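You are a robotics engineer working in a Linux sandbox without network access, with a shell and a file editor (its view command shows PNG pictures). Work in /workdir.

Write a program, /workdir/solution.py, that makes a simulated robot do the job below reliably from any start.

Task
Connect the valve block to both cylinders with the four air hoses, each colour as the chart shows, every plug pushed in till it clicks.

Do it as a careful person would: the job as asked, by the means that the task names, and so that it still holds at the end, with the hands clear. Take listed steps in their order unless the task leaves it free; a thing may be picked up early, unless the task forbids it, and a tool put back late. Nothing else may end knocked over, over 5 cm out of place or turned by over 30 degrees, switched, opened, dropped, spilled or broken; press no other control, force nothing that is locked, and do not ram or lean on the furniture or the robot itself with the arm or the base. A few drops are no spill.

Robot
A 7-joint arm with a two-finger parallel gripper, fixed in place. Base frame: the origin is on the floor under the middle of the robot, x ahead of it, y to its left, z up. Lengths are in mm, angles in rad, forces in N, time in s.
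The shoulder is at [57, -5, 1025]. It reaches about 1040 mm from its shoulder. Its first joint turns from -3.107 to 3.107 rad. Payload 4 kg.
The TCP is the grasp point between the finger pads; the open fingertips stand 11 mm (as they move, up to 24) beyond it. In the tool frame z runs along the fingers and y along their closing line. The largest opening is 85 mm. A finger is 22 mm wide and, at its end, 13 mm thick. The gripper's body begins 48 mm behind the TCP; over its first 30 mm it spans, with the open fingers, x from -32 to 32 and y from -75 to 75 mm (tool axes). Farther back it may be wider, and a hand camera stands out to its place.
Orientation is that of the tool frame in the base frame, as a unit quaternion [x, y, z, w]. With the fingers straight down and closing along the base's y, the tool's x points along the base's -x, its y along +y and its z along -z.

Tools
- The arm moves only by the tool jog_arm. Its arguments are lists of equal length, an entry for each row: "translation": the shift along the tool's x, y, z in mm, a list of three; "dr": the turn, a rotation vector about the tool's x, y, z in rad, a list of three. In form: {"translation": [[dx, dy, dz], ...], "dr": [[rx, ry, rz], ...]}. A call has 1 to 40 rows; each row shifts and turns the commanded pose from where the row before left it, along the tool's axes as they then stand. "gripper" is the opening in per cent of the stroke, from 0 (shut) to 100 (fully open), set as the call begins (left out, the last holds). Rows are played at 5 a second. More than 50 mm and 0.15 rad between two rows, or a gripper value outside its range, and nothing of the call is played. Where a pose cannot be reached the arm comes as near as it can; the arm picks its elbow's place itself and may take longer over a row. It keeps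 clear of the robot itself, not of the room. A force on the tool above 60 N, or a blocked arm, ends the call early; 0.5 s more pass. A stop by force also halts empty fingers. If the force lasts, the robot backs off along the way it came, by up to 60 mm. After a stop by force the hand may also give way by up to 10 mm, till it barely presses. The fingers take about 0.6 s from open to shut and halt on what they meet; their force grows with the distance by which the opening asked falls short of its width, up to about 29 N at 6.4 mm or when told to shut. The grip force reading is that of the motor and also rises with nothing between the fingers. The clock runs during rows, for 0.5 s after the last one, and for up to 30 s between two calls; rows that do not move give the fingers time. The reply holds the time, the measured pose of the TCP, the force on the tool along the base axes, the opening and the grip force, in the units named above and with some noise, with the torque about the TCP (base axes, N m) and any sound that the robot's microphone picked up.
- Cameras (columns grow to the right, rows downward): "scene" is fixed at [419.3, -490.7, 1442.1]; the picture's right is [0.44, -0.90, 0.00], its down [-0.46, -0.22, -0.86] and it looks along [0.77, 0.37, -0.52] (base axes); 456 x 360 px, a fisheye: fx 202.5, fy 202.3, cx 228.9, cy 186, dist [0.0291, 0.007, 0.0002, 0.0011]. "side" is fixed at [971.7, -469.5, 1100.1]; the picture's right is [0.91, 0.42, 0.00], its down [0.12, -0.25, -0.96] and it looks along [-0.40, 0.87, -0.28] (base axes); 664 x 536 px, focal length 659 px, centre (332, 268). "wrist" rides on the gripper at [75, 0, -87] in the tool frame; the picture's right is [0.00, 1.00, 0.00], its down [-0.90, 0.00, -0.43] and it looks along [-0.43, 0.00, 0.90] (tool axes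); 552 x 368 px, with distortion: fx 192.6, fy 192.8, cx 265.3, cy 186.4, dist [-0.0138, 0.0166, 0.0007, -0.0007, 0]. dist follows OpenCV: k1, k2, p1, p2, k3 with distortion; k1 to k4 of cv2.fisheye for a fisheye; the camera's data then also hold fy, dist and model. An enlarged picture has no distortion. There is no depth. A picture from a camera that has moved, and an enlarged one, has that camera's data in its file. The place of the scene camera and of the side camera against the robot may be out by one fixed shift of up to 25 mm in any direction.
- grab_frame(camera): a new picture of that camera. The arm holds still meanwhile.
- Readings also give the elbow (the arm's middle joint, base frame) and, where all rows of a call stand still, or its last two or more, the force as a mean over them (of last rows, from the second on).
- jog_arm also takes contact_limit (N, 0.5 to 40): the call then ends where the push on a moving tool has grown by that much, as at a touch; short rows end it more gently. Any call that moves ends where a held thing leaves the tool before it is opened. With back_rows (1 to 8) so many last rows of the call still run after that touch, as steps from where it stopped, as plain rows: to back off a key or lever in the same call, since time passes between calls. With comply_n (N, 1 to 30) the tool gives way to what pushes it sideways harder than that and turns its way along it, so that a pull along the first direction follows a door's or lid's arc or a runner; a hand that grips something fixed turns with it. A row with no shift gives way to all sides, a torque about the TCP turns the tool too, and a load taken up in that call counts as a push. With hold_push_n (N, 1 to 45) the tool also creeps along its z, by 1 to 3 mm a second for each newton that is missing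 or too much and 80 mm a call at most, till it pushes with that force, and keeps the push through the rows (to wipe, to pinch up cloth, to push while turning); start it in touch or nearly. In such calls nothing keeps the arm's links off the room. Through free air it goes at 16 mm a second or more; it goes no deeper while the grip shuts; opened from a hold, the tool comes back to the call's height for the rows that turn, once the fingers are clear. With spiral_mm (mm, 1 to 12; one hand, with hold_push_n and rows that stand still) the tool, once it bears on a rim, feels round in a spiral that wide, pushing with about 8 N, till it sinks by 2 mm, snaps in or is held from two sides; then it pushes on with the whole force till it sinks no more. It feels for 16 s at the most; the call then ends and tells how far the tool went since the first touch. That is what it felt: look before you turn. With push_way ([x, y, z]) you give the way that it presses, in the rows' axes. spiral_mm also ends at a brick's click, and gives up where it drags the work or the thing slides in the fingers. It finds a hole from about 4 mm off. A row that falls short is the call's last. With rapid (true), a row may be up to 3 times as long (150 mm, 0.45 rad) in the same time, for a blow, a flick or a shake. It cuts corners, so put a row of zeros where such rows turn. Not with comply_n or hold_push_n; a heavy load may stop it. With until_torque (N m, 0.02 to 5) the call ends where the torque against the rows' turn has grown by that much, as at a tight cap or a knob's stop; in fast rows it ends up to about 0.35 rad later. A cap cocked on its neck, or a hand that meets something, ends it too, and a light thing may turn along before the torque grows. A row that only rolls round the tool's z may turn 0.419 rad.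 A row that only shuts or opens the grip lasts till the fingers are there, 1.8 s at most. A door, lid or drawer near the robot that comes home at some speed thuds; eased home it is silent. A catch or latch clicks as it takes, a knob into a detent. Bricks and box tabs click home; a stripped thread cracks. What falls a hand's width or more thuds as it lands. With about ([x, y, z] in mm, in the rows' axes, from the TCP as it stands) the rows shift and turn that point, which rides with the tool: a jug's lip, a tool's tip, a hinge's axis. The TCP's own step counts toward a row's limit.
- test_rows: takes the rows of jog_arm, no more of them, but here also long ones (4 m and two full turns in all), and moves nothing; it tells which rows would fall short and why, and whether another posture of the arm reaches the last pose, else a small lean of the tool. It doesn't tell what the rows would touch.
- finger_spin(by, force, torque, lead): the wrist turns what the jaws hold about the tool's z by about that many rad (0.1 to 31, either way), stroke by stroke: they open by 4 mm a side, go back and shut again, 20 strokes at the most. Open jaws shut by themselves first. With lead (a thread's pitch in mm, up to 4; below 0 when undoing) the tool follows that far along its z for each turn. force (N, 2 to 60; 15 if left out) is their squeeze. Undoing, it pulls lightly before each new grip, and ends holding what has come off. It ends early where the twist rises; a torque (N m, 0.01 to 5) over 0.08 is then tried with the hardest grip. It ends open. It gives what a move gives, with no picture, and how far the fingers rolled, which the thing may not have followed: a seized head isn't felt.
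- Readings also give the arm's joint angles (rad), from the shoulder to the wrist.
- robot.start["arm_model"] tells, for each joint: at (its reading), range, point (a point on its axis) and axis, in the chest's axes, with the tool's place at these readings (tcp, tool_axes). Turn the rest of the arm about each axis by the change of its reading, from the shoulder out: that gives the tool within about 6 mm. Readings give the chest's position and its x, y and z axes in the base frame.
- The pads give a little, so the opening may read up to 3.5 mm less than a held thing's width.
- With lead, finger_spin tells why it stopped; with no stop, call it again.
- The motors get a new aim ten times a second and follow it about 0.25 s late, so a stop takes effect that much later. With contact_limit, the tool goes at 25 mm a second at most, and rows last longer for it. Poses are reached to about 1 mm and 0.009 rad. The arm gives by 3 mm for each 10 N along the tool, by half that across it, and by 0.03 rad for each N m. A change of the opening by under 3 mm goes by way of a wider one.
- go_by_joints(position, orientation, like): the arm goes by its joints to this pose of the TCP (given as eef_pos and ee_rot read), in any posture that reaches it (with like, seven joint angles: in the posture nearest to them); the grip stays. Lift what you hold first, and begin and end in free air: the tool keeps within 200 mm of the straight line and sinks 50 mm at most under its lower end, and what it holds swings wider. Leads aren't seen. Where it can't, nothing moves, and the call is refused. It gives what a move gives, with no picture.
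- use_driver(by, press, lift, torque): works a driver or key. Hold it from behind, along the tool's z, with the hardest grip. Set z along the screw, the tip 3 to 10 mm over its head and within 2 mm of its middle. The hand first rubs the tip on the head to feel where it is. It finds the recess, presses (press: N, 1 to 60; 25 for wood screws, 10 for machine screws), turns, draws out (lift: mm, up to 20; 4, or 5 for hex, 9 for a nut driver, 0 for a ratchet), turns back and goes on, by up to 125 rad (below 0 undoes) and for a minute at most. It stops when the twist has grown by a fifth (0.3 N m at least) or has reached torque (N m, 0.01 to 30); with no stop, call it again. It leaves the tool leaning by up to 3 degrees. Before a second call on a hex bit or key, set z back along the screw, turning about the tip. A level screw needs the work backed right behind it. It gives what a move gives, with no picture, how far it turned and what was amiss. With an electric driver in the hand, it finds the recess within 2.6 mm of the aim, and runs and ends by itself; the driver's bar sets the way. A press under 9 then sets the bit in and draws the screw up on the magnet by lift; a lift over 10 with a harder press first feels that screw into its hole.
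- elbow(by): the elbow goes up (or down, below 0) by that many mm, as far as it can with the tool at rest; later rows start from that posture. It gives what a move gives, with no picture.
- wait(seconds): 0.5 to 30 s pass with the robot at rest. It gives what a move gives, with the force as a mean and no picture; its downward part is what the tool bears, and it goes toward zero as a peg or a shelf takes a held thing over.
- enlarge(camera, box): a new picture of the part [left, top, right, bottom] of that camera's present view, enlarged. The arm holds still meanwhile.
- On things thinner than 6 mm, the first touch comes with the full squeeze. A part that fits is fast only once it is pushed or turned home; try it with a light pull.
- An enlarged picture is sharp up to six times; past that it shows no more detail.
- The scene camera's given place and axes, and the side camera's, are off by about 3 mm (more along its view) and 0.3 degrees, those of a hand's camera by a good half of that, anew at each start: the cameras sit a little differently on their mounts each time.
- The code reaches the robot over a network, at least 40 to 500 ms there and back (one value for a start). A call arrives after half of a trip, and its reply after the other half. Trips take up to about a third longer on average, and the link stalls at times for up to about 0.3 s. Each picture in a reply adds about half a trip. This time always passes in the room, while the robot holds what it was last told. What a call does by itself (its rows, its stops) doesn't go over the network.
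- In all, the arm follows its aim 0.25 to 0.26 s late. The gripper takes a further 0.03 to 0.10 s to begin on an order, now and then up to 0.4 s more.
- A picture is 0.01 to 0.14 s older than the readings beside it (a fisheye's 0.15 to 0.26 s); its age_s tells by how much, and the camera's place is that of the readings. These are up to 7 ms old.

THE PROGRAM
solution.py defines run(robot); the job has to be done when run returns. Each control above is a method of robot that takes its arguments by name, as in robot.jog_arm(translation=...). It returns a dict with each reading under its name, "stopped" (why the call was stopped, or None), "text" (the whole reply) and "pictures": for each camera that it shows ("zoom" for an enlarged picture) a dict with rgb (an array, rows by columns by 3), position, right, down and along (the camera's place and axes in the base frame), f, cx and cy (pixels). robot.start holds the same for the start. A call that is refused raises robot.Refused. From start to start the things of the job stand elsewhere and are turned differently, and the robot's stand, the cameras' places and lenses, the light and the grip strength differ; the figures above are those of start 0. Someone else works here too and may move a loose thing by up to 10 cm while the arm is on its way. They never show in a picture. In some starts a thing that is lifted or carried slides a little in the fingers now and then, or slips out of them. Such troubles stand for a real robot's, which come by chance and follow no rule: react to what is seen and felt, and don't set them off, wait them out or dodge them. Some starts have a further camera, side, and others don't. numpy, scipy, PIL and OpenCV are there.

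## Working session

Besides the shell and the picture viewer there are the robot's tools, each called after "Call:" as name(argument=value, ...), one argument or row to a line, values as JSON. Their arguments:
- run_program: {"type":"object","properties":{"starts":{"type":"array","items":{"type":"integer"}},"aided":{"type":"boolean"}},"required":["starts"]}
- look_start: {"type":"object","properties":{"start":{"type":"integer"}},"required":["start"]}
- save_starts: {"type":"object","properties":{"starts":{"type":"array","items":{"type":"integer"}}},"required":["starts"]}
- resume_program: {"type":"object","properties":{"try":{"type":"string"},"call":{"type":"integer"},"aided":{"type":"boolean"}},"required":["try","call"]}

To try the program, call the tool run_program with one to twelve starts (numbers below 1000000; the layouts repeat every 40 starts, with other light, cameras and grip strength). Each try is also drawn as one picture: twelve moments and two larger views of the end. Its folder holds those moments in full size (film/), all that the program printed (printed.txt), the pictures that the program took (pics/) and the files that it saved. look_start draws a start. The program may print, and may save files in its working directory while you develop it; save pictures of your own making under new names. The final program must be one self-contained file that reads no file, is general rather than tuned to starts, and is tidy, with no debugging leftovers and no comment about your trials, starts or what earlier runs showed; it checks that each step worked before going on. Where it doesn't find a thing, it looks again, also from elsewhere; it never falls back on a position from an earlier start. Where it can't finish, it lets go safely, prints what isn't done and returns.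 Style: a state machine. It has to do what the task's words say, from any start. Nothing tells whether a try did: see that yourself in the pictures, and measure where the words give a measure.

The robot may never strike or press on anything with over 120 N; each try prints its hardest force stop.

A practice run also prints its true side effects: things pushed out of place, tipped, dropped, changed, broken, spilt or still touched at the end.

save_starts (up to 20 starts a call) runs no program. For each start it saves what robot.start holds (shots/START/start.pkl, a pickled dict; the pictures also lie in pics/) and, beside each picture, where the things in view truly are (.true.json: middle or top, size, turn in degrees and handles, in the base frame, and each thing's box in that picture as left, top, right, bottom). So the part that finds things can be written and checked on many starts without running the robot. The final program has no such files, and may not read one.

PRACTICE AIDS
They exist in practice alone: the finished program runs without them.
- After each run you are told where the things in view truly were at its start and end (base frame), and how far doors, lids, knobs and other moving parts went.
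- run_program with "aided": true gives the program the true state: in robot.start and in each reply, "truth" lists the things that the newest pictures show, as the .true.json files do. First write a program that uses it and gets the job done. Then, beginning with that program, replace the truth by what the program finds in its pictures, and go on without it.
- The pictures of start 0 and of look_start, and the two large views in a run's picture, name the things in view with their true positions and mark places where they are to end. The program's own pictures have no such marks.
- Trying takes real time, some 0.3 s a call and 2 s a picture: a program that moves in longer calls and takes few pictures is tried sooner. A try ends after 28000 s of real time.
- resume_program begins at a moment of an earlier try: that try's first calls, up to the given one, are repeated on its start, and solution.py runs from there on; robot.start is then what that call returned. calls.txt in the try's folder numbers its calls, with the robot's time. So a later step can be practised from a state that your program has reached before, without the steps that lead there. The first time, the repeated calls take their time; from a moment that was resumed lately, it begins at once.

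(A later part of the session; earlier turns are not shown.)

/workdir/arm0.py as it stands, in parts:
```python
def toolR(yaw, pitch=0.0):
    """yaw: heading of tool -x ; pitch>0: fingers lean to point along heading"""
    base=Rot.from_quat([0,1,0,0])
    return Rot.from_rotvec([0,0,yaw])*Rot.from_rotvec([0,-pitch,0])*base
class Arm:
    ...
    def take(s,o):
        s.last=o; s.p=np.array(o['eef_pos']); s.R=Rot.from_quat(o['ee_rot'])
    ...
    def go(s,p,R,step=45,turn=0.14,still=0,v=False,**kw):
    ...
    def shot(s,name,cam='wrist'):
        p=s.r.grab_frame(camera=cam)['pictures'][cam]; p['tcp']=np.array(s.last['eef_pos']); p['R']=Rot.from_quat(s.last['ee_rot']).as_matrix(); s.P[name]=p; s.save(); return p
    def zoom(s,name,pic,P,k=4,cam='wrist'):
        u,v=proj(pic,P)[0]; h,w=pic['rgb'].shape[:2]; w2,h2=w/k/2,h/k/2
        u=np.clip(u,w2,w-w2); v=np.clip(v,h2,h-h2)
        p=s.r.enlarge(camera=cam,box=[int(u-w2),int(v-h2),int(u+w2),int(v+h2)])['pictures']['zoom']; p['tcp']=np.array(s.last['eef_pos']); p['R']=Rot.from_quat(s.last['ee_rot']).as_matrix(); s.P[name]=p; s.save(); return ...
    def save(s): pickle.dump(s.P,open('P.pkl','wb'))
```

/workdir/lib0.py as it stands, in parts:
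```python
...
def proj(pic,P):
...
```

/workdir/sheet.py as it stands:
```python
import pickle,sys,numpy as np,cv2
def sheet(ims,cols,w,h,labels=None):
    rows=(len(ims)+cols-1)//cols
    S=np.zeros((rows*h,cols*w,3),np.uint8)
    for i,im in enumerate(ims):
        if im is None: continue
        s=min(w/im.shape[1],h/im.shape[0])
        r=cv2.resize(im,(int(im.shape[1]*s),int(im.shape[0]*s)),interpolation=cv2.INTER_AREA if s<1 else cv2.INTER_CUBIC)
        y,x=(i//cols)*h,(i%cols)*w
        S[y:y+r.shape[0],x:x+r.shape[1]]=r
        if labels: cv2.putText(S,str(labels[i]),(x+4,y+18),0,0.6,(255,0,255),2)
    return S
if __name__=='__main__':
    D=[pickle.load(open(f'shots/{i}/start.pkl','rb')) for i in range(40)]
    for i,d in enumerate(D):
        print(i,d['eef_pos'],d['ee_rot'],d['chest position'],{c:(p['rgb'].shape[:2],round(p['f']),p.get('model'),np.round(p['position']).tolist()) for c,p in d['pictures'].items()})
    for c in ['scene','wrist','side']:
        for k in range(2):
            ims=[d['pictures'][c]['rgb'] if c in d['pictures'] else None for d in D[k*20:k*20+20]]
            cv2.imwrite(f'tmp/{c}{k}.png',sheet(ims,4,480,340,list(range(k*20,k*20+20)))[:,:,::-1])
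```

View /workdir/tmp/a.png

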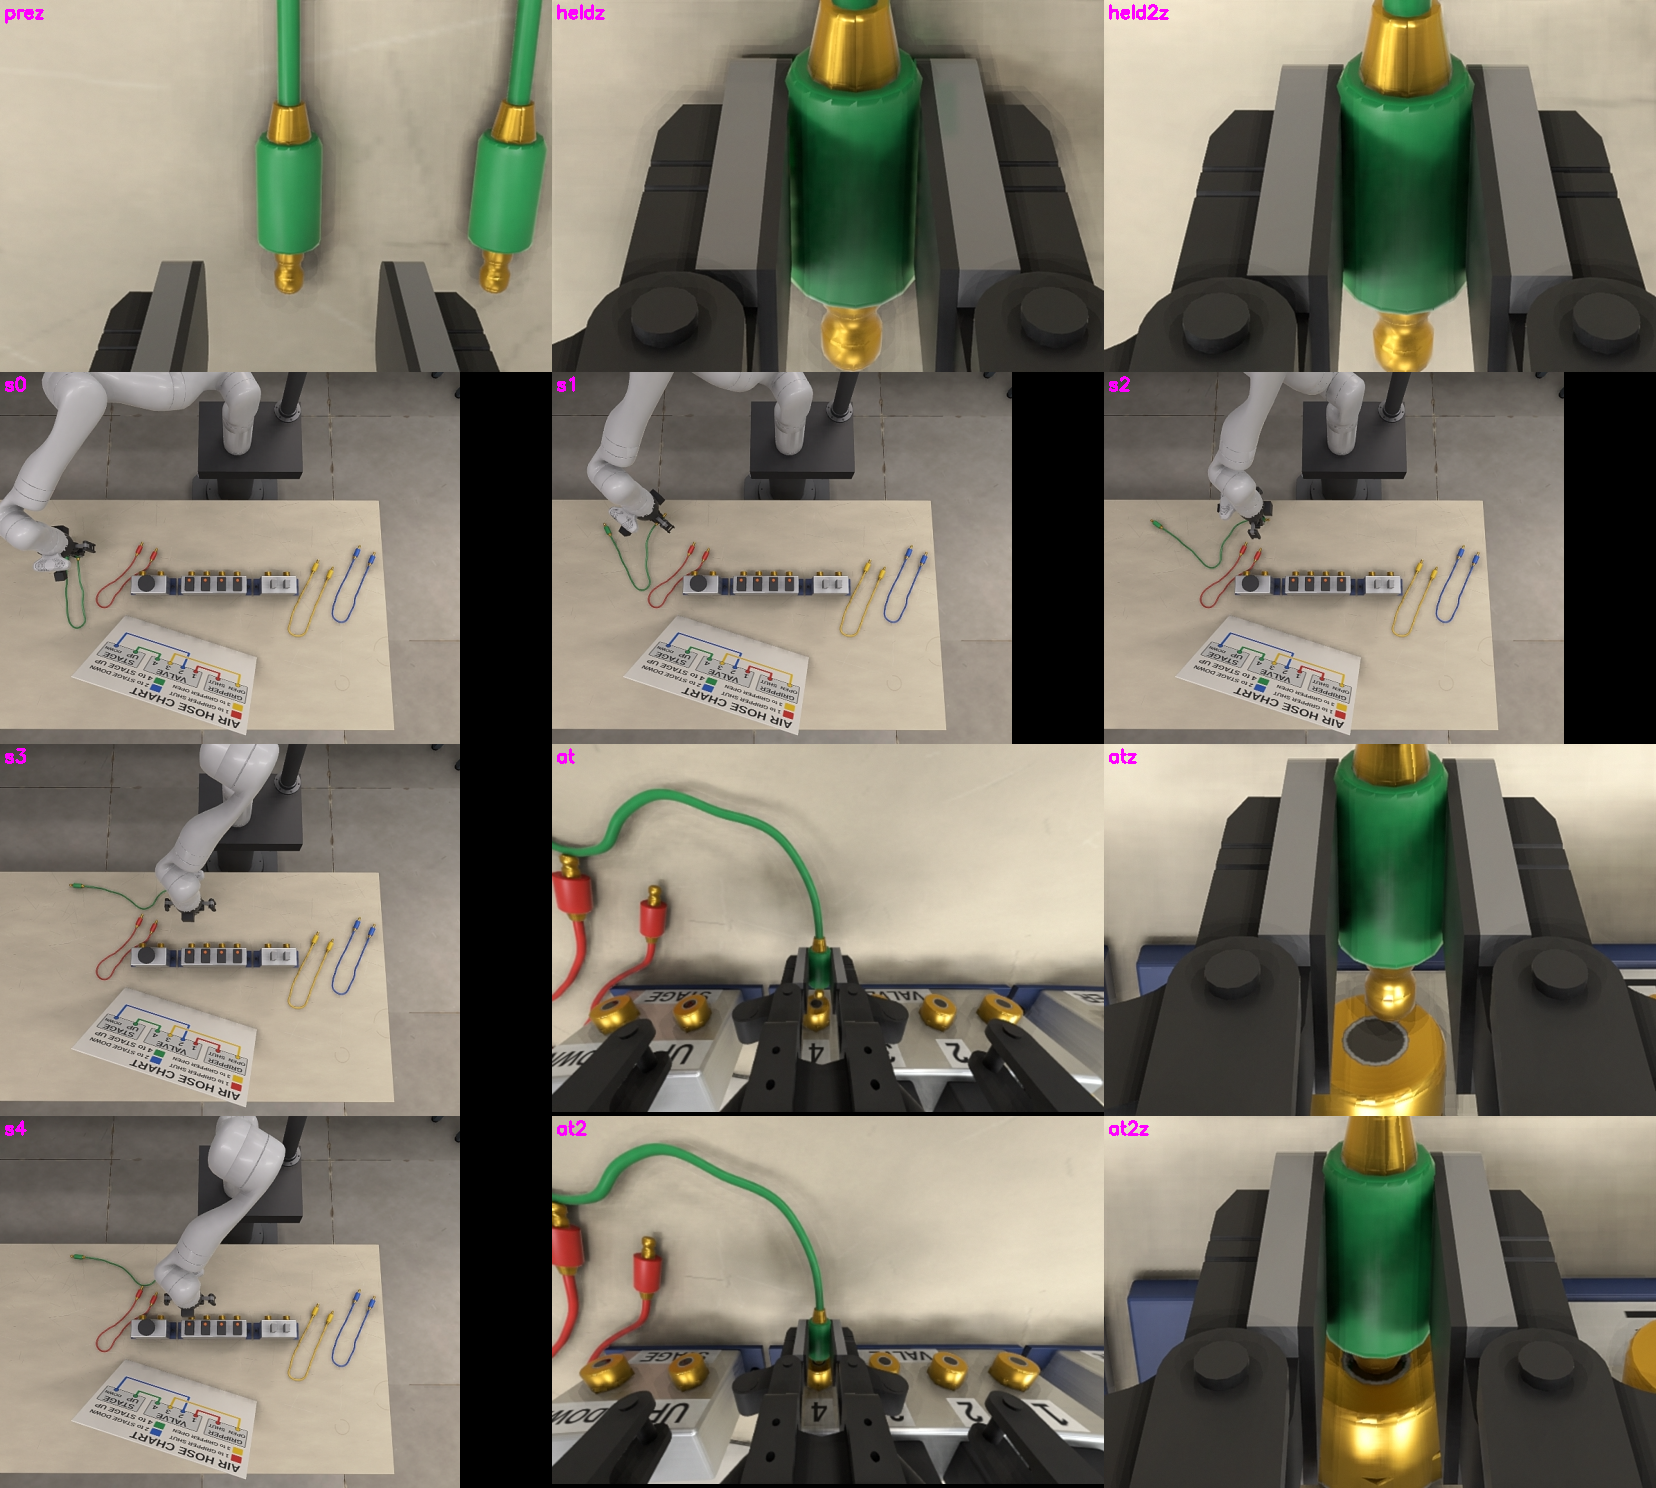

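```bash
cd /workdir; tail -8 runs/006*/calls.txt; cat lib0.py arm0.py > solution.py; cat >> solution.py <<'E'
def run(robot):
    a=Arm(robot); D=np.radians
    a.p=np.array([465,-137.6,797.5]); a.R=toolR(0)
    def st(x):
        o=robot.jog_arm(translation=[[-x,0,0],[0,0,0],[0,0,0],[0,0,0]],dr=[[0,0,0]]*4); a.take(o)
        print(x,o['eef_pos'],o['mean force'],o['moment'],o['finger_gap'],o['stopped'],{k:o[k] for k in o if k not in robot.start and k[:2] not in('jo',)})
    robot.jog_arm(translation=[[0,-2.2,0],[0,0,0]],dr=[[0,0,0]]*2)
    st(6)
    for i in range(12): st(2)
    p=a.shot('at2'); a.zoom('at2z',p,[490,-137.6,780],5)
    for i in range(6): st(-2)
    p=a.shot('at3'); a.zoom('at3z',p,[490,-137.6,780],5)
E
```

```text
20 31.4 s grab_frame
21 33.8 s jog_arm
22 34.3 s grab_frame
23 35.1 s grab_frame
24 35.9 s enlarge
25 39.0 s jog_arm
26 39.4 s grab_frame
27 40.2 s enlarge
```

Call:
resume_program(
  try="runs/006_start17",
  call=21,
)

```text
start 17: the program ran to its end; ended at 73 s after 24 calls; force stops 0; side effects: green lead a is still touched; picture: runs/007_start17/film.png
truly, at the start (base frame, mm): red air hose middle [531.0, -363.0, 743.0]; red plug middle [443.0, -263.0, 747.0], turned -113.0 degrees; red plug middle [423.0, -309.0, 747.0], turned -113.0 degrees; blue air hose middle [558.0, 345.0, 743.0]; blue plug middle [453.0, 422.0, 747.0], turned -115.0 degrees; blue plug middle [432.0, 377.0, 747.0], turned -115.0 degrees; yellow air hose middle [604.0, 211.0, 743.0]; yellow plug middle [500.0, 289.0, 747.0], turned -116.0 degrees; yellow plug middle [478.0, 244.0, 747.0], turned -116.0 degrees; green air hose middle [574.0, -500.0, 743.0]; green plug middle [444.0, -487.0, 747.0], turned -85.0 degrees; green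 plug middle [449.0, -537.0, 747.0], turned -85.0 degrees; hose chart middle [783.0, -170.0, 873.0], turned -107.0 degrees
truly, at the end (base frame, mm): red air hose middle [531.0, -363.0, 743.0]; red plug middle [443.0, -263.0, 747.0], turned -113.0 degrees; red plug middle [423.0, -309.0, 747.0], turned -113.0 degrees; blue air hose middle [558.0, 345.0, 743.0]; blue plug middle [453.0, 422.0, 747.0], turned -115.0 degrees; blue plug middle [432.0, 377.0, 747.0], turned -115.0 degrees; yellow air hose middle [604.0, 211.0, 743.0]; yellow plug middle [500.0, 289.0, 747.0], turned -116.0 degrees; yellow plug middle [478.0, 244.0, 747.0], turned -116.0 degrees; green air hose middle [314.0, -141.0, 697.0]; green plug middle [490.0, -139.0, 779.0], turned 90.0 degrees; green plug middle [277.0, -132.0, 506.0], turned 175.0 degrees; hose chart middle [783.0, -170.0, 873.0], turned -107.0 degrees
6 [470.3, -139.3, 796.8] [-0.09, 0.02, -0.24] [-0.01, 0.02, 0.0] 14.9 None {}
2 [472.9, -139.8, 797.0] [-0.02, 0.16, -0.29] [0.01, 0.0, 0.0] 14.9 None {}
2 [475.0, -139.1, 796.4] [-0.84, 0.94, -1.85] [0.05, 0.09, 0.03] 14.9 None {}
2 [476.7, -139.1, 796.2] [-2.34, 1.8, -2.39] [0.03, 0.06, 0.03] 14.9 None {}
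2 [477.2, -139.1, 796.1] [-3.71, 1.59, -1.95] [0.03, 0.08, 0.05] 14.9 None {}
2 [480.2, -139.1, 796.4] [-3.15, 1.59, -2.79] [0.03, 0.12, 0.06] 14.9 None {}
2 [480.9, -139.2, 796.3] [-5.87, 1.69, -2.23] [0.01, 0.13, 0.01] 14.9 None {}
2 [481.4, -139.1, 796.3] [-7.5, 0.91, -1.49] [-0.01, 0.13, -0.01] 14.9 None {}
2 [482.1, -139.1, 796.4] [-9.57, 1.39, -0.47] [0.03, 0.18, 0.0] 14.9 None {}
2 [483.2, -139.3, 796.5] [-11.56, 2.05, 0.75] [0.02, 0.17, 0.05] 14.9 None {}
2 [487.0, -139.1, 796.3] [-9.66, 1.68, -0.19] [0.05, 0.16, 0.06] 14.9 None {'heard': 'snap'}
2 [487.1, -139.1, 796.4] [-11.08, 1.91, 0.39] [0.06, 0.17, 0.0] 14.9 None {}
2 [487.3, -139.1, 796.5] [-14.11, 1.6, 1.81] [0.04, 0.25, 0.03] 14.9 None {}
-2 [487.3, -139.1, 796.4] [-12.06, 1.27, 0.53] [0.04, 0.26, 0.05] 14.9 None {}
-2 [487.2, -139.2, 796.4] [-9.07, 1.89, -0.05] [0.04, 0.23, 0.06] 14.9 None {}
-2 [487.1, -139.1, 796.3] [-4.7, 1.04, -2.23] [0.04, 0.24, 0.03] 14.9 None {}
-2 [487.0, -139.2, 796.3] [-1.51, 2.1, -3.21] [0.04, 0.17, 0.02] 14.9 None {}
-2 [486.9, -139.1, 796.2] [3.1, 1.27, -5.12] [0.04, 0.1, 0.04] 14.9 None {}
-2 [486.8, -139.1, 796.1] [5.0, 1.01, -5.69] [-0.02, 0.09, -0.02] 14.9 None {}
```

View /workdir/runs/007_start17/film.png

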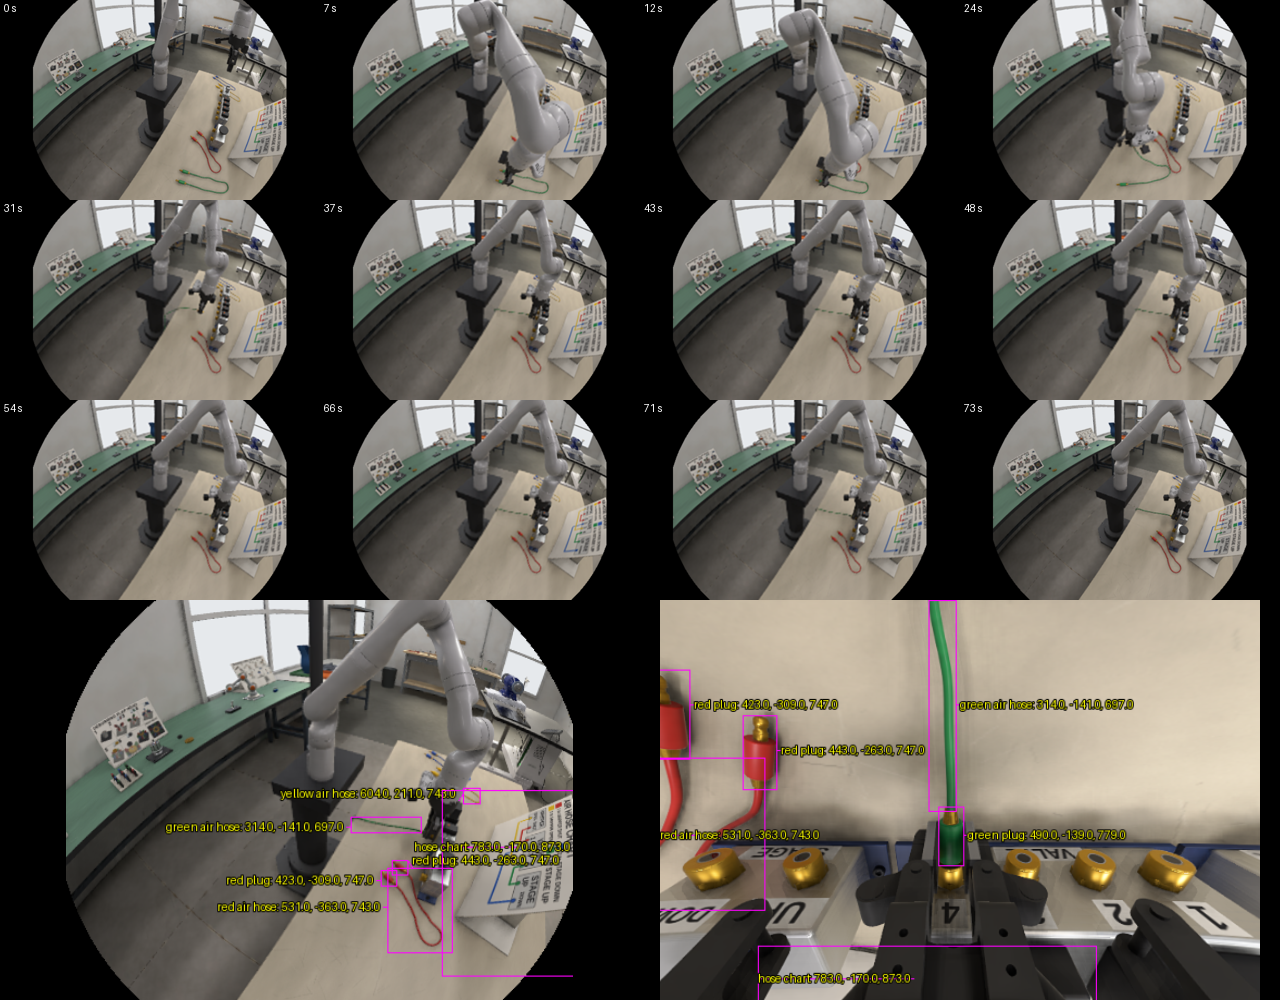

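```bash
cd /workdir; cat lib0.py arm0.py > solution.py; cat >> solution.py <<'E'
def run(robot):
    import time
    a=Arm(robot); D=np.radians
    def side(n):
        o=robot.grab_frame(camera='side'); a.P[n]=o['pictures']['side']; a.save()
        print(n,[(t['centre'],t.get('yaw'),t.get('tilt')) for t in o['truth'] if t['name']=='green plug'],time.time()%1000)
    h=D(-93+270); c=np.array([498,-481,0])-4*np.array([np.cos(h),np.sin(h),0]); Z=np.array([0,0,1.])
    a.go(c+900*Z,toolR(D(90)))
    a.go(c+820*Z,toolR(h),gripper=35)
    a.go(c+765*Z,toolR(h),step=15,still=1)
    a.go(c+765*Z,toolR(h),gripper=0,still=3)
    for z in (830,900,970,1040,1110,1180,1230):
        a.go(c+z*Z,toolR(h),step=15); side('z%d'%z)
    a.go(c+1230*Z,toolR(D(90)),turn=0.08); side('r')
    for i,(dy,z) in enumerate(((0,1150),(60,1080),(130,1000),(200,920))):
        a.go(c+[-50*min(i,1),dy,z],toolR(D(90)),step=15); side('l%d'%i)
E
```

```text
(no output)
```

Call:
run_program(
  starts=[28],
  aided=true,
)

```text
start 28: the program ran to its end; ended at 25 s after 28 calls; force stops 0; side effects: none; picture: runs/008_start28/film.png
truly, at the start (base frame, mm): red air hose middle [507.0, -339.0, 743.0]; red plug middle [426.0, -253.0, 747.0], turned -73.0 degrees; red plug middle [441.0, -300.0, 747.0], turned -73.0 degrees; blue air hose middle [585.0, 274.0, 743.0]; blue plug middle [496.0, 370.0, 747.0], turned -126.0 degrees; blue plug middle [467.0, 330.0, 747.0], turned -126.0 degrees; yellow air hose middle [514.0, 90.0, 800.0]; yellow plug middle [449.0, 175.0, 747.0], turned -114.0 degrees; yellow plug middle [428.0, 129.0, 747.0], turned -114.0 degrees; green air hose middle [625.0, -513.0, 743.0]; green plug middle [498.0, -481.0, 747.0], turned -93.0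 degrees; green plug middle [496.0, -531.0, 747.0], turned -93.0 degrees
truly, at the end (base frame, mm): red air hose middle [507.0, -339.0, 743.0]; red plug middle [426.0, -253.0, 747.0], turned -73.0 degrees; red plug middle [441.0, -300.0, 747.0], turned -73.0 degrees; blue air hose middle [585.0, 274.0, 743.0]; blue plug middle [496.0, 370.0, 747.0], turned -126.0 degrees; blue plug middle [467.0, 330.0, 747.0], turned -126.0 degrees; yellow air hose middle [514.0, 90.0, 800.0]; yellow plug middle [449.0, 175.0, 747.0], turned -114.0 degrees; yellow plug middle [428.0, 129.0, 747.0], turned -114.0 degrees; green air hose middle [625.0, -513.0, 743.0]; green plug middle [498.0, -481.0, 747.0], turned -93.0 degrees; green plug middle [496.0, -531.0, 747.0], turned -93.0 degrees; hose chart middle [783.0, -202.0, 873.0], turned -93.0 degrees
.063]
    ['out of reach, approached as far as the arm can: row 1 (row 1: joint 6, 7 at its end (1 is at the shoulder); short by 35.0 mm and 0.087 rad)'] ['out of reach, approached as far as the arm can', "joints allow a turn about the tool's z of"]
r [([498.0, -481.0, 747.0], -93.0, 90), ([496.0, -531.0, 747.0], -93.0, 90)] 44.366111516952515
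go [ 502.  -481.2 1150. ] err [ -35.5  337.5 -137.6] [-0.     -0.0234 -0.8792] F [0.9, 0.3, 0.4] [-0.03, 0.02, 0.02] gap 0.0 19.0 stop None t 19.6 q [-0.983, 1.23, -2.087, 1.576, 1.204, 2.046, 3.063]
    ['out of reach, approached as far as the arm can: row 1 (row 1: joint 6, 7 at its end (1 is at the shoulder); short by 14.0 mm and 0.035 rad)'] ['out of reach, approached as far as the arm can', "joints allow a turn about the tool's z of"]
l0 [([498.0, -481.0, 747.0], -93.0, 90), ([496.0, -531.0, 747.0], -93.0, 90)] 46.805914640426636
go [ 452.  -421.2 1080. ] err [ 13.9 276.6 -67.5] [ 0.0058 -0.0292 -0.8792] F [-0.4, -0.6, -0.2] [0.02, 0.03, -0.03] gap 0.0 18.2 stop None t 21.2 q [-0.991, 1.232, -2.093, 1.585, 1.206, 2.04, 3.065]
    ['out of reach, approached as far as the arm can: row 1 (row 1: joint 6, 7 at its end (1 is at the shoulder); short by 13.0 mm and 0.035 rad)'] ['out of reach, approached as far as the arm can', "joints allow a turn about the tool's z of"]
l1 [([498.0, -481.0, 747.0], -93.0, 90), ([496.0, -531.0, 747.0], -93.0, 90)] 48.99074077606201
go [ 452.  -351.2 1000. ] err [ 13.9 206.5  12.4] [ 0.0058 -0.0292 -0.8792] F [0.5, 0.2, -1.3] [-0.01, 0.01, 0.01] gap 0.0 18.8 stop None t 22.7 q [-0.991, 1.232, -2.093, 1.585, 1.206, 2.04, 3.065]
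    ['out of reach, approached as far as the arm can: row 1 (row 1: joint 6, 7 at its end (1 is at the shoulder); short by 14.0 mm and 0.07 rad)'] ['out of reach, approached as far as the arm can', "joints allow a turn about the tool's z of"]
l2 [([498.0, -481.0, 747.0], -93.0, 90), ([496.0, -531.0, 747.0], -93.0, 90)] 51.13866567611694
go [ 452.  -281.2  920. ] err [ 13. 136.  91.] [ 0.0015 -0.0336 -0.8728] F [-0.4, -0.1, 0.5] [0.0, -0.01, 0.01] gap 0.0 18.6 stop None t 24.3 q [-0.995, 1.232, -2.093, 1.593, 1.208, 2.039, 3.067]
    ['out of reach, approached as far as the arm can: row 1 (row 1: joint 6, 7 at its end (1 is at the shoulder); short by 14.0 mm and 0.07 rad)'] ['out of reach, approached as far as the arm can', "joints allow a turn about the tool's z of"]
l3 [([498.0, -481.0, 747.0], -93.0, 90), ([496.0, -531.0, 747.0], -93.0, 90)] 53.323824882507324
```

```bash
cd /workdir; cat > kin0.py <<'E'
class Kin:
    def __init__(s,start):
        m=start['arm_model']; s.at=np.array(m['at']); s.lim=np.array(m['range'])
        C=np.array(start['chest axes']).T; o=np.array(start['chest position'])
        s.pt=np.array(m['point'])@C.T+o; s.ax=np.array(m['axis'])@C.T; s.ax/=np.linalg.norm(s.ax,axis=1,keepdims=True)
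        s.p0=C@np.array(m['tcp'])+o; s.R0=Rot.from_matrix(C@np.array(m['tool_axes']).T).as_matrix()
    def fk(s,q):
        R=np.eye(3);t=np.zeros(3);pts=[];axs=[]
        for i in range(7):
            pts.append(R@s.pt[i]+t);axs.append(R@s.ax[i])
            Ri=cv2.Rodrigues(s.ax[i]*(q[i]-s.at[i]))[0]
            t=t+R@(s.pt[i]-Ri@s.pt[i]);R=R@Ri
        return R@s.p0+t,R@s.R0,np.array(pts),np.array(axs)
    def ik(s,p,R,q,iters=60):
        q=np.array(q,float);R=R.as_matrix()
        for _ in range(iters):
            P,M,pts,axs=s.fk(q)
            e=np.r_[(p-P)/300,cv2.Rodrigues(R@M.T)[0].ravel()]
            J=np.vstack([np.cross(axs,P-pts).T/300,axs.T])
            Ji=J.T@np.linalg.inv(J@J.T+1e-4*np.eye(6))
            g=-0.3*np.array([0,0,q[2],0,0,0,0])-2*np.sign(q)*np.maximum(np.abs(q)-(s.lim[:,1]-0.5),0)*[1,1,1,0,1,1,1]
            d=Ji@e+(g-Ji@(J@g))*0.5
            q+=d*min(1,0.4/np.abs(d).max())
        return q,np.linalg.norm(e)
    def posture(s,p,R,roll):
        az=np.arctan2(p[1],p[0]-60)
        return s.ik(np.array(p,float),R,[-az,0.7,0,1.6,0,0.85,roll])
E
python3 - <<'E'
exec(open('lib0.py').read()+open('arm0.py').read()+open('kin0.py').read())
np.set_printoptions(precision=2,suppress=True)
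k=Kin(pickle.load(open('shots/17/start.pkl','rb')))
print(k.fk([-1.077, 1.061, -0.4, 1.119, 0.407, 1.035, 0.74])[0], k.fk([0.024, 0.672, 0.522, 1.916, -0.513, 0.689, -2.335])[0])
print(k.fk([0.5,0.7,0,1.6,0,0.85,0])[:2])
E
```

```text
[ 446.84 -486.57  764.48] [ 465.09 -137.84  797.59]
(array([500.54, 241.98, 827.55]), array([[ 0.88,  0.48, -0.01],
       [ 0.48, -0.88, -0.  ],
       [-0.01, -0.  , -1.  ]]))
```

```bash
cd /workdir; sed -i 's/\[-az,0.7/[az,0.7/' kin0.py; cat >> kin0.py <<'E'
def wrap(a): return (a+np.pi)%(2*np.pi)-np.pi
def jump(a,k,p,yaw,pitch=0.0,roll=None):
    p=np.array(p,float); R=toolR(yaw,pitch)
    if roll is None: roll=wrap(yaw+np.pi-np.arctan2(p[1],p[0]-60))
    q,e=k.posture(p,R,roll)
    o=a.r.go_by_joints(position=p.tolist(),orientation=R.as_quat().tolist(),like=q.tolist()); a.take(o)
    print('jump',np.round(q,2),e,o['joint angles'],o['eef_pos'],o['ee_rot'],o['stopped'],o['t'])
    a.p=p;a.R=R
E
cat lib0.py arm0.py kin0.py > solution.py; cat >> solution.py <<'E'
def run(robot):
    import time
    a=Arm(robot); D=np.radians; k=Kin(robot.start)
    def side(n):
        o=robot.grab_frame(camera='side'); a.P[n]=o['pictures']['side']; a.save()
        print(n,[(t['centre'],t.get('yaw'),t.get('tilt')) for t in o['truth'] if t['name']=='green plug'],time.time()%1000)
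    h=D(-93+270); c=np.array([498,-481,0])-4*np.array([np.cos(h),np.sin(h),0]); Z=np.array([0,0,1.])
    jump(a,k,c+950*Z,h)
    a.go(c+820*Z,toolR(h),gripper=35)
    a.go(c+765*Z,toolR(h),step=15,still=1)
    a.go(c+765*Z,toolR(h),gripper=0,still=3)
    for z in (830,900,970,1040,1110,1180,1230):
        a.go(c+z*Z,toolR(h),step=15); side('z%d'%z)
    a.go(c+1230*Z,toolR(D(90)),turn=0.08); side('r')
    for i,(dy,z) in enumerate(((0,1150),(60,1080),(130,1000),(200,920))):
        a.go(c+[-50*min(i,1),dy,z],toolR(D(90)),step=15); side('l%d'%i)
E
```

```text
(no output)
```

Call:
run_program(
  starts=[28],
  aided=true,
)

```text
start 28: the program ran to its end; ended at 45 s after 28 calls; force stops 0; side effects: green lead a is still touched; picture: runs/009_start28/film.png
truly, at the start (base frame, mm): red air hose middle [507.0, -339.0, 743.0]; red plug middle [426.0, -253.0, 747.0], turned -73.0 degrees; red plug middle [441.0, -300.0, 747.0], turned -73.0 degrees; blue air hose middle [585.0, 274.0, 743.0]; blue plug middle [496.0, 370.0, 747.0], turned -126.0 degrees; blue plug middle [467.0, 330.0, 747.0], turned -126.0 degrees; yellow air hose middle [514.0, 90.0, 800.0]; yellow plug middle [449.0, 175.0, 747.0], turned -114.0 degrees; yellow plug middle [428.0, 129.0, 747.0], turned -114.0 degrees; green air hose middle [625.0, -513.0, 743.0]; green plug middle [498.0, -481.0, 747.0], turned -93.0 degrees; green plug middle [496.0, -531.0, 747.0], turned -93.0 degrees
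truly, at the end (base frame, mm): red air hose middle [507.0, -339.0, 743.0]; red plug middle [426.0, -253.0, 747.0], turned -73.0 degrees; red plug middle [441.0, -300.0, 747.0], turned -73.0 degrees; blue air hose middle [585.0, 274.0, 743.0]; blue plug middle [496.0, 370.0, 747.0], turned -126.0 degrees; blue plug middle [467.0, 330.0, 747.0], turned -126.0 degrees; yellow air hose middle [514.0, 90.0, 800.0]; yellow plug middle [449.0, 175.0, 747.0], turned -114.0 degrees; yellow plug middle [428.0, 129.0, 747.0], turned -114.0 degrees; green air hose middle [516.0, -416.0, 796.0]; green plug middle [450.0, -277.0, 902.0], turned -180.0 degrees; green plug middle [630.0, -567.0, 748.0], turned -132.0 degrees; hose chart middle [783.0, -202.0, 873.0], turned -93.0 degrees
02.  -481.2 1230. ] err [  -1.4    3.4 -152.2] [-0.0227 -0.0254 -0.0017] F [0.1, -1.2, 0.1] [0.0, 0.05, 0.0] gap 14.7 22.5 stop None t 30.5 q [-0.827, 1.072, -1.499, 0.031, 1.478, 2.033, 0.735]
    ['out of reach, approached as far as the arm can: row 1 (row 1: joint 4, 6 at its end (1 is at the shoulder); short by 8.0 mm and 0.0 rad)'] ['out of reach, approached as far as the arm can', "joints allow a turn about the tool's z of"]
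z1230 [([497.0, -478.0, 1061.0], -93.0, 89), ([733.0, -526.0, 755.0], 104.0, 57)] 156.82197189331055
go [ 502.  -481.2 1230. ] err [  -3.     4.6 -145.2] [-0.0448  0.0015  1.4385] F [0.6, 0.5, -0.1] [0.02, 0.03, 0.0] gap 14.7 23.0 stop None t 32.7 q [-0.826, 1.061, -1.515, 0.035, 1.499, 2.039, 0.656]
    ['out of reach, approached as far as the arm can: row 2 (row 2: joint 4, 6 at its end (1 is at the shoulder); short by 10.0 mm and 0.087 rad)'] ['out of reach, approached as far as the arm can', "joints allow a turn about the tool's z of"]
r [([495.0, -477.0, 1068.0], -97.0, 89), ([733.0, -527.0, 755.0], 103.0, 55)] 161.1368396282196
go [ 502.  -481.2 1150. ] err [ -2.8   5.  -60.4] [-0.0502 -0.0015  1.3077] F [-0.7, -0.7, -0.4] [-0.01, 0.01, 0.02] gap 14.7 22.9 stop None t 35.0 q [-0.82, 1.054, -1.51, 0.026, 1.501, 2.039, 0.531]
    ['out of reach, approached as far as the arm can: row 2 (row 2: joint 4, 6 at its end (1 is at the shoulder); short by 7.0 mm and 0.14 rad)'] ['out of reach, approached as far as the arm can', "joints allow a turn about the tool's z of"]
l0 [([495.0, -476.0, 1073.0], -105.0, 88), ([733.0, -529.0, 756.0], 102.0, 53)] 164.68925404548645
go [ 452.  -421.2 1080. ] err [-0.7 -1.4  0.8] [-0.0042 -0.0014 -0.0028] F [0.3, -0.2, -0.5] [0.02, 0.02, 0.01] gap 14.7 22.6 stop None t 38.4 q [-1.178, 0.902, -1.29, 0.754, 0.915, 1.874, -1.157]
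l1 [([451.0, -418.0, 1064.0], -180.0, 90), ([635.0, -579.0, 752.0], 89.0, 65)] 169.8297028541565
go [ 452.  -351.2 1000. ] err [-0.7 -1.1  0.8] [-0.0014 -0.0014  0.    ] F [-0.4, -0.3, 0.2] [0.0, 0.01, -0.01] gap 14.7 22.9 stop None t 41.3 q [-1.295, 0.901, -1.349, 1.229, 0.874, 1.614, -1.445]
l2 [([451.0, -348.0, 984.0], -180.0, 90), ([629.0, -571.0, 749.0], 114.0, 82)] 173.99358344078064
go [ 452.  -281.2  920. ] err [-2.6 -0.6 -1.8] [-0.0042 -0.0014  0.0014] F [0.0, 0.0, 1.0] [0.01, 0.0, 0.0] gap 14.7 23.2 stop None t 44.3 q [-1.292, 0.929, -1.328, 1.56, 0.916, 1.381, -1.695]
l3 [([449.0, -277.0, 902.0], -180.0, 90), ([630.0, -567.0, 748.0], -132.0, 90)] 178.57850074768066
```

```bash
cd /workdir; python3 - <<'E'
import pickle,cv2,glob
from sheet import sheet
P=pickle.load(open(sorted(glob.glob('runs/009*'))[-1]+'/P.pkl','rb'))
cv2.imwrite('tmp/a.png',sheet([P[k]['rgb'][30:500,300:] for k in P],6,290,375,list(P))[:,:,::-1])
E
head -3 runs/009*/printed.txt; grep -v "^go\|^   " runs/009*/printed.txt
```

```text
jump [-0.83  0.94  0.    0.68 -0.    1.53  0.78] 9.150009405441066e-11 [-0.843, 0.935, -0.038, 0.682, 0.028, 1.52, 0.764] [501.8, -481.5, 950.8] [1.0, -0.027, 0.002, 0.001] None 5.8
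go [ 502.  -481.2  820. ] err [ 1.4 -0.5  0.4] [-0.004   0.0001 -0.0016] F [0.5, -0.2, 2.0] [0.03, -0.01, -0.01] gap 29.6 0.1 stop None t 7.3 q [-0.824, 1.03, 0.009, 0.906, -0.005, 1.204, 0.777]
go [ 502.  -481.2  765. ] err [ 0.5  0.1 -1.3] [-0.002   0.0001 -0.0016] F [0.8, -1.0, 1.4] [0.02, -0.05, -0.03] gap 29.6 0.0 stop None t 9.1 q [-0.826, 1.094, 0.007, 0.953, -0.005, 1.093, 0.777]
jump [-0.83  0.94  0.    0.68 -0.    1.53  0.78] 9.150009405441066e-11 [-0.843, 0.935, -0.038, 0.682, 0.028, 1.52, 0.764] [501.8, -481.5, 950.8] [1.0, -0.027, 0.002, 0.001] None 5.8
z830 [([499.0, -480.0, 811.0], -93.0, 90), ([495.0, -533.0, 748.0], -93.0, 90)] 130.3302173614502
z900 [([498.0, -481.0, 884.0], -93.0, 90), ([490.0, -542.0, 748.0], -85.0, 90)] 134.36017966270447
z970 [([497.0, -481.0, 954.0], -93.0, 90), ([487.0, -543.0, 750.0], -55.0, 78)] 138.35899305343628
z1040 [([497.0, -480.0, 1023.0], -93.0, 90), ([689.0, -488.0, 762.0], 24.0, 24)] 142.14175653457642
z1110 [([498.0, -480.0, 1049.0], -93.0, 89), ([733.0, -525.0, 753.0], 102.0, 62)] 150.66042470932007
z1180 [([497.0, -479.0, 1055.0], -93.0, 89), ([733.0, -526.0, 754.0], 103.0, 60)] 153.6741077899933
z1230 [([497.0, -478.0, 1061.0], -93.0, 89), ([733.0, -526.0, 755.0], 104.0, 57)] 156.82197189331055
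r [([495.0, -477.0, 1068.0], -97.0, 89), ([733.0, -527.0, 755.0], 103.0, 55)] 161.1368396282196
l0 [([495.0, -476.0, 1073.0], -105.0, 88), ([733.0, -529.0, 756.0], 102.0, 53)] 164.68925404548645
l1 [([451.0, -418.0, 1064.0], -180.0, 90), ([635.0, -579.0, 752.0], 89.0, 65)] 169.8297028541565
l2 [([451.0, -348.0, 984.0], -180.0, 90), ([629.0, -571.0, 749.0], 114.0, 82)] 173.99358344078064
l3 [([449.0, -277.0, 902.0], -180.0, 90), ([630.0, -567.0, 748.0], -132.0, 90)] 178.57850074768066
```

View /workdir/tmp/a.png

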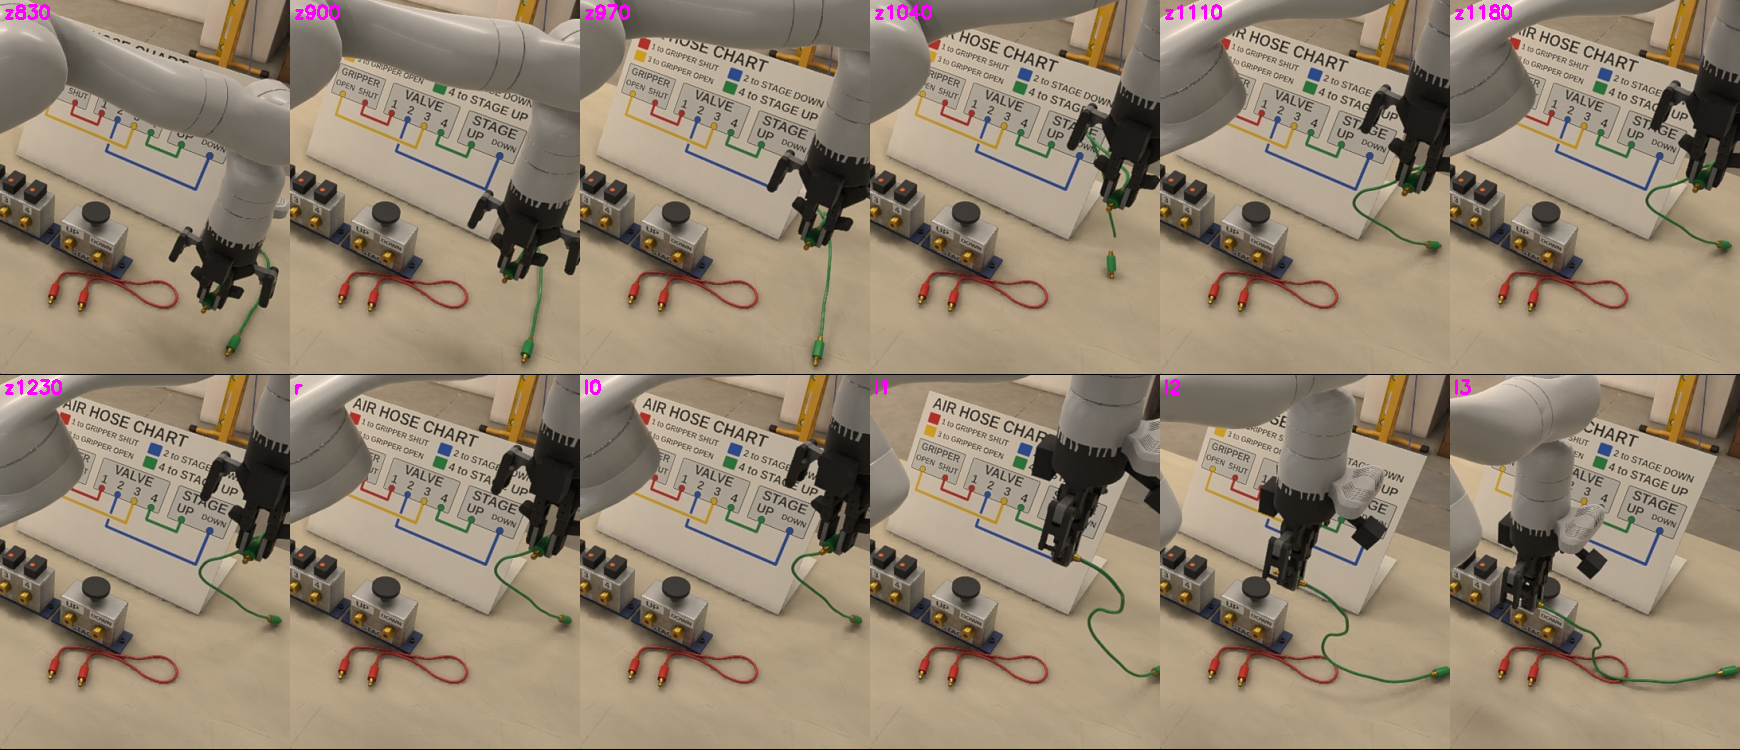

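```bash
cd /workdir; which gcc g++ cc; cat > colstat.py <<'E'
from lib0 import *
import json
np.set_printoptions(precision=2,suppress=True,linewidth=200)
def truth(i):
    T={}
    for c in ['scene','side','wrist']:
        for t in json.load(open(f'shots/{i}/pics/000_{c}.true.json'))['things']:
            T[(t['name'],tuple(t['centre']))]=t
    return list(T.values())
def start(i): return pickle.load(open(f'shots/{i}/start.pkl','rb'))
if __name__=='__main__':
  for i in range(0,40,2):
    p=start(i)['pictures']['wrist']; im=p['rgb'].astype(np.float32)
    g=im[:200].reshape(-1,3); br=g.sum(1); tab=np.median(g[br>np.percentile(br,70)],0)
    out=[]
    for c in ['red','yellow','green','blue']:
        L=[]
        for t in truth(i):
            if t['name']==c+' plug':
                u,v=proj(p,np.array(t['centre'])+[0,0,2])[0]
                if 3<u<548 and 3<v<200:
                    w=im[int(v)-2:int(v)+3,int(u)-2:int(u)+3].reshape(-1,3); s=(w.max(1)-w.min(1)); L.append(w[np.argsort(s)[-6:]].mean(0)/tab)
        out.append(c[0]+str(L[0]) if L else '')
    print(i,tab,*out)
E
python3 colstat.py
```

```text
0 [209. 187. 152.] r[0.96 0.46 0.47] y[1.   0.84 0.19]  
2 [190. 174. 152.] r[1.04 0.45 0.47]   
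4 [200. 183. 160.] r[1.03 0.46 0.48]   
6 [189. 181. 168.] r[1.03 0.42 0.43] y[1.2  1.04 0.37]  
8 [200. 186. 165.] r[1.   0.41 0.43] y[1.02 0.87 0.27] g[0.32 0.73 0.51] 
10 [248. 223. 189.]  y[0.99 0.86 0.25]  b[0.31 0.51 1.04]
12 [189. 172. 147.] r[1.02 0.43 0.45]   
14 [205. 191. 166.] r[0.99 0.41 0.43] y[1.02 0.9  0.34] g[0.37 0.78 0.56] b[0.37 0.58 1.14]
16 [200. 196. 185.] r[1.01 0.41 0.43]  g[0.34 0.8  0.56] 
18 [194. 178. 156.]  y[1.16 1.04 0.39]  b[0.36 0.57 1.17]
20 [211. 188. 163.] r[0.93 0.39 0.39] y[1.14 1.03 0.45] g[0.33 0.75 0.51] b[0.44 0.64 1.19]
22 [176. 165. 141.] r[1.04 0.43 0.46] y[1.05 0.87 0.22] g[0.4  0.85 0.62] b[0.26 0.43 0.89]
24 [188. 176. 156.]  y[1.15 1.02 0.44]  
26 [199. 196. 181.] r[1.   0.45 0.48]   
28 [198. 181. 155.] r[0.94 0.39 0.41] y[1.19 1.05 0.43] g[0.25 0.66 0.42] b[0.35 0.56 1.11]
30 [255. 254. 224.]  y[1.   0.92 0.36]  
32 [181. 164. 149.] r[0.92 0.37 0.38]  g[0.37 0.75 0.54] 
34 [193. 184. 163.] r[1.07 0.48 0.51]  g[0.38 0.83 0.59] 
36 [235. 232. 211.] r[0.71 0.27 0.27] y[1.04 0.95 0.41]  b[0.41 0.61 1.12]
38 [180. 167. 151.]    which: no gcc in (/usr/local/sbin:/usr/local/bin:/usr/sbin:/usr/bin:/sbin:/bin)
which: no g++ in (/usr/local/sbin:/usr/local/bin:/usr/sbin:/usr/bin:/sbin:/bin)
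which: no cc in (/usr/local/sbin:/usr/local/bin:/usr/sbin:/usr/bin:/sbin:/bin)
```

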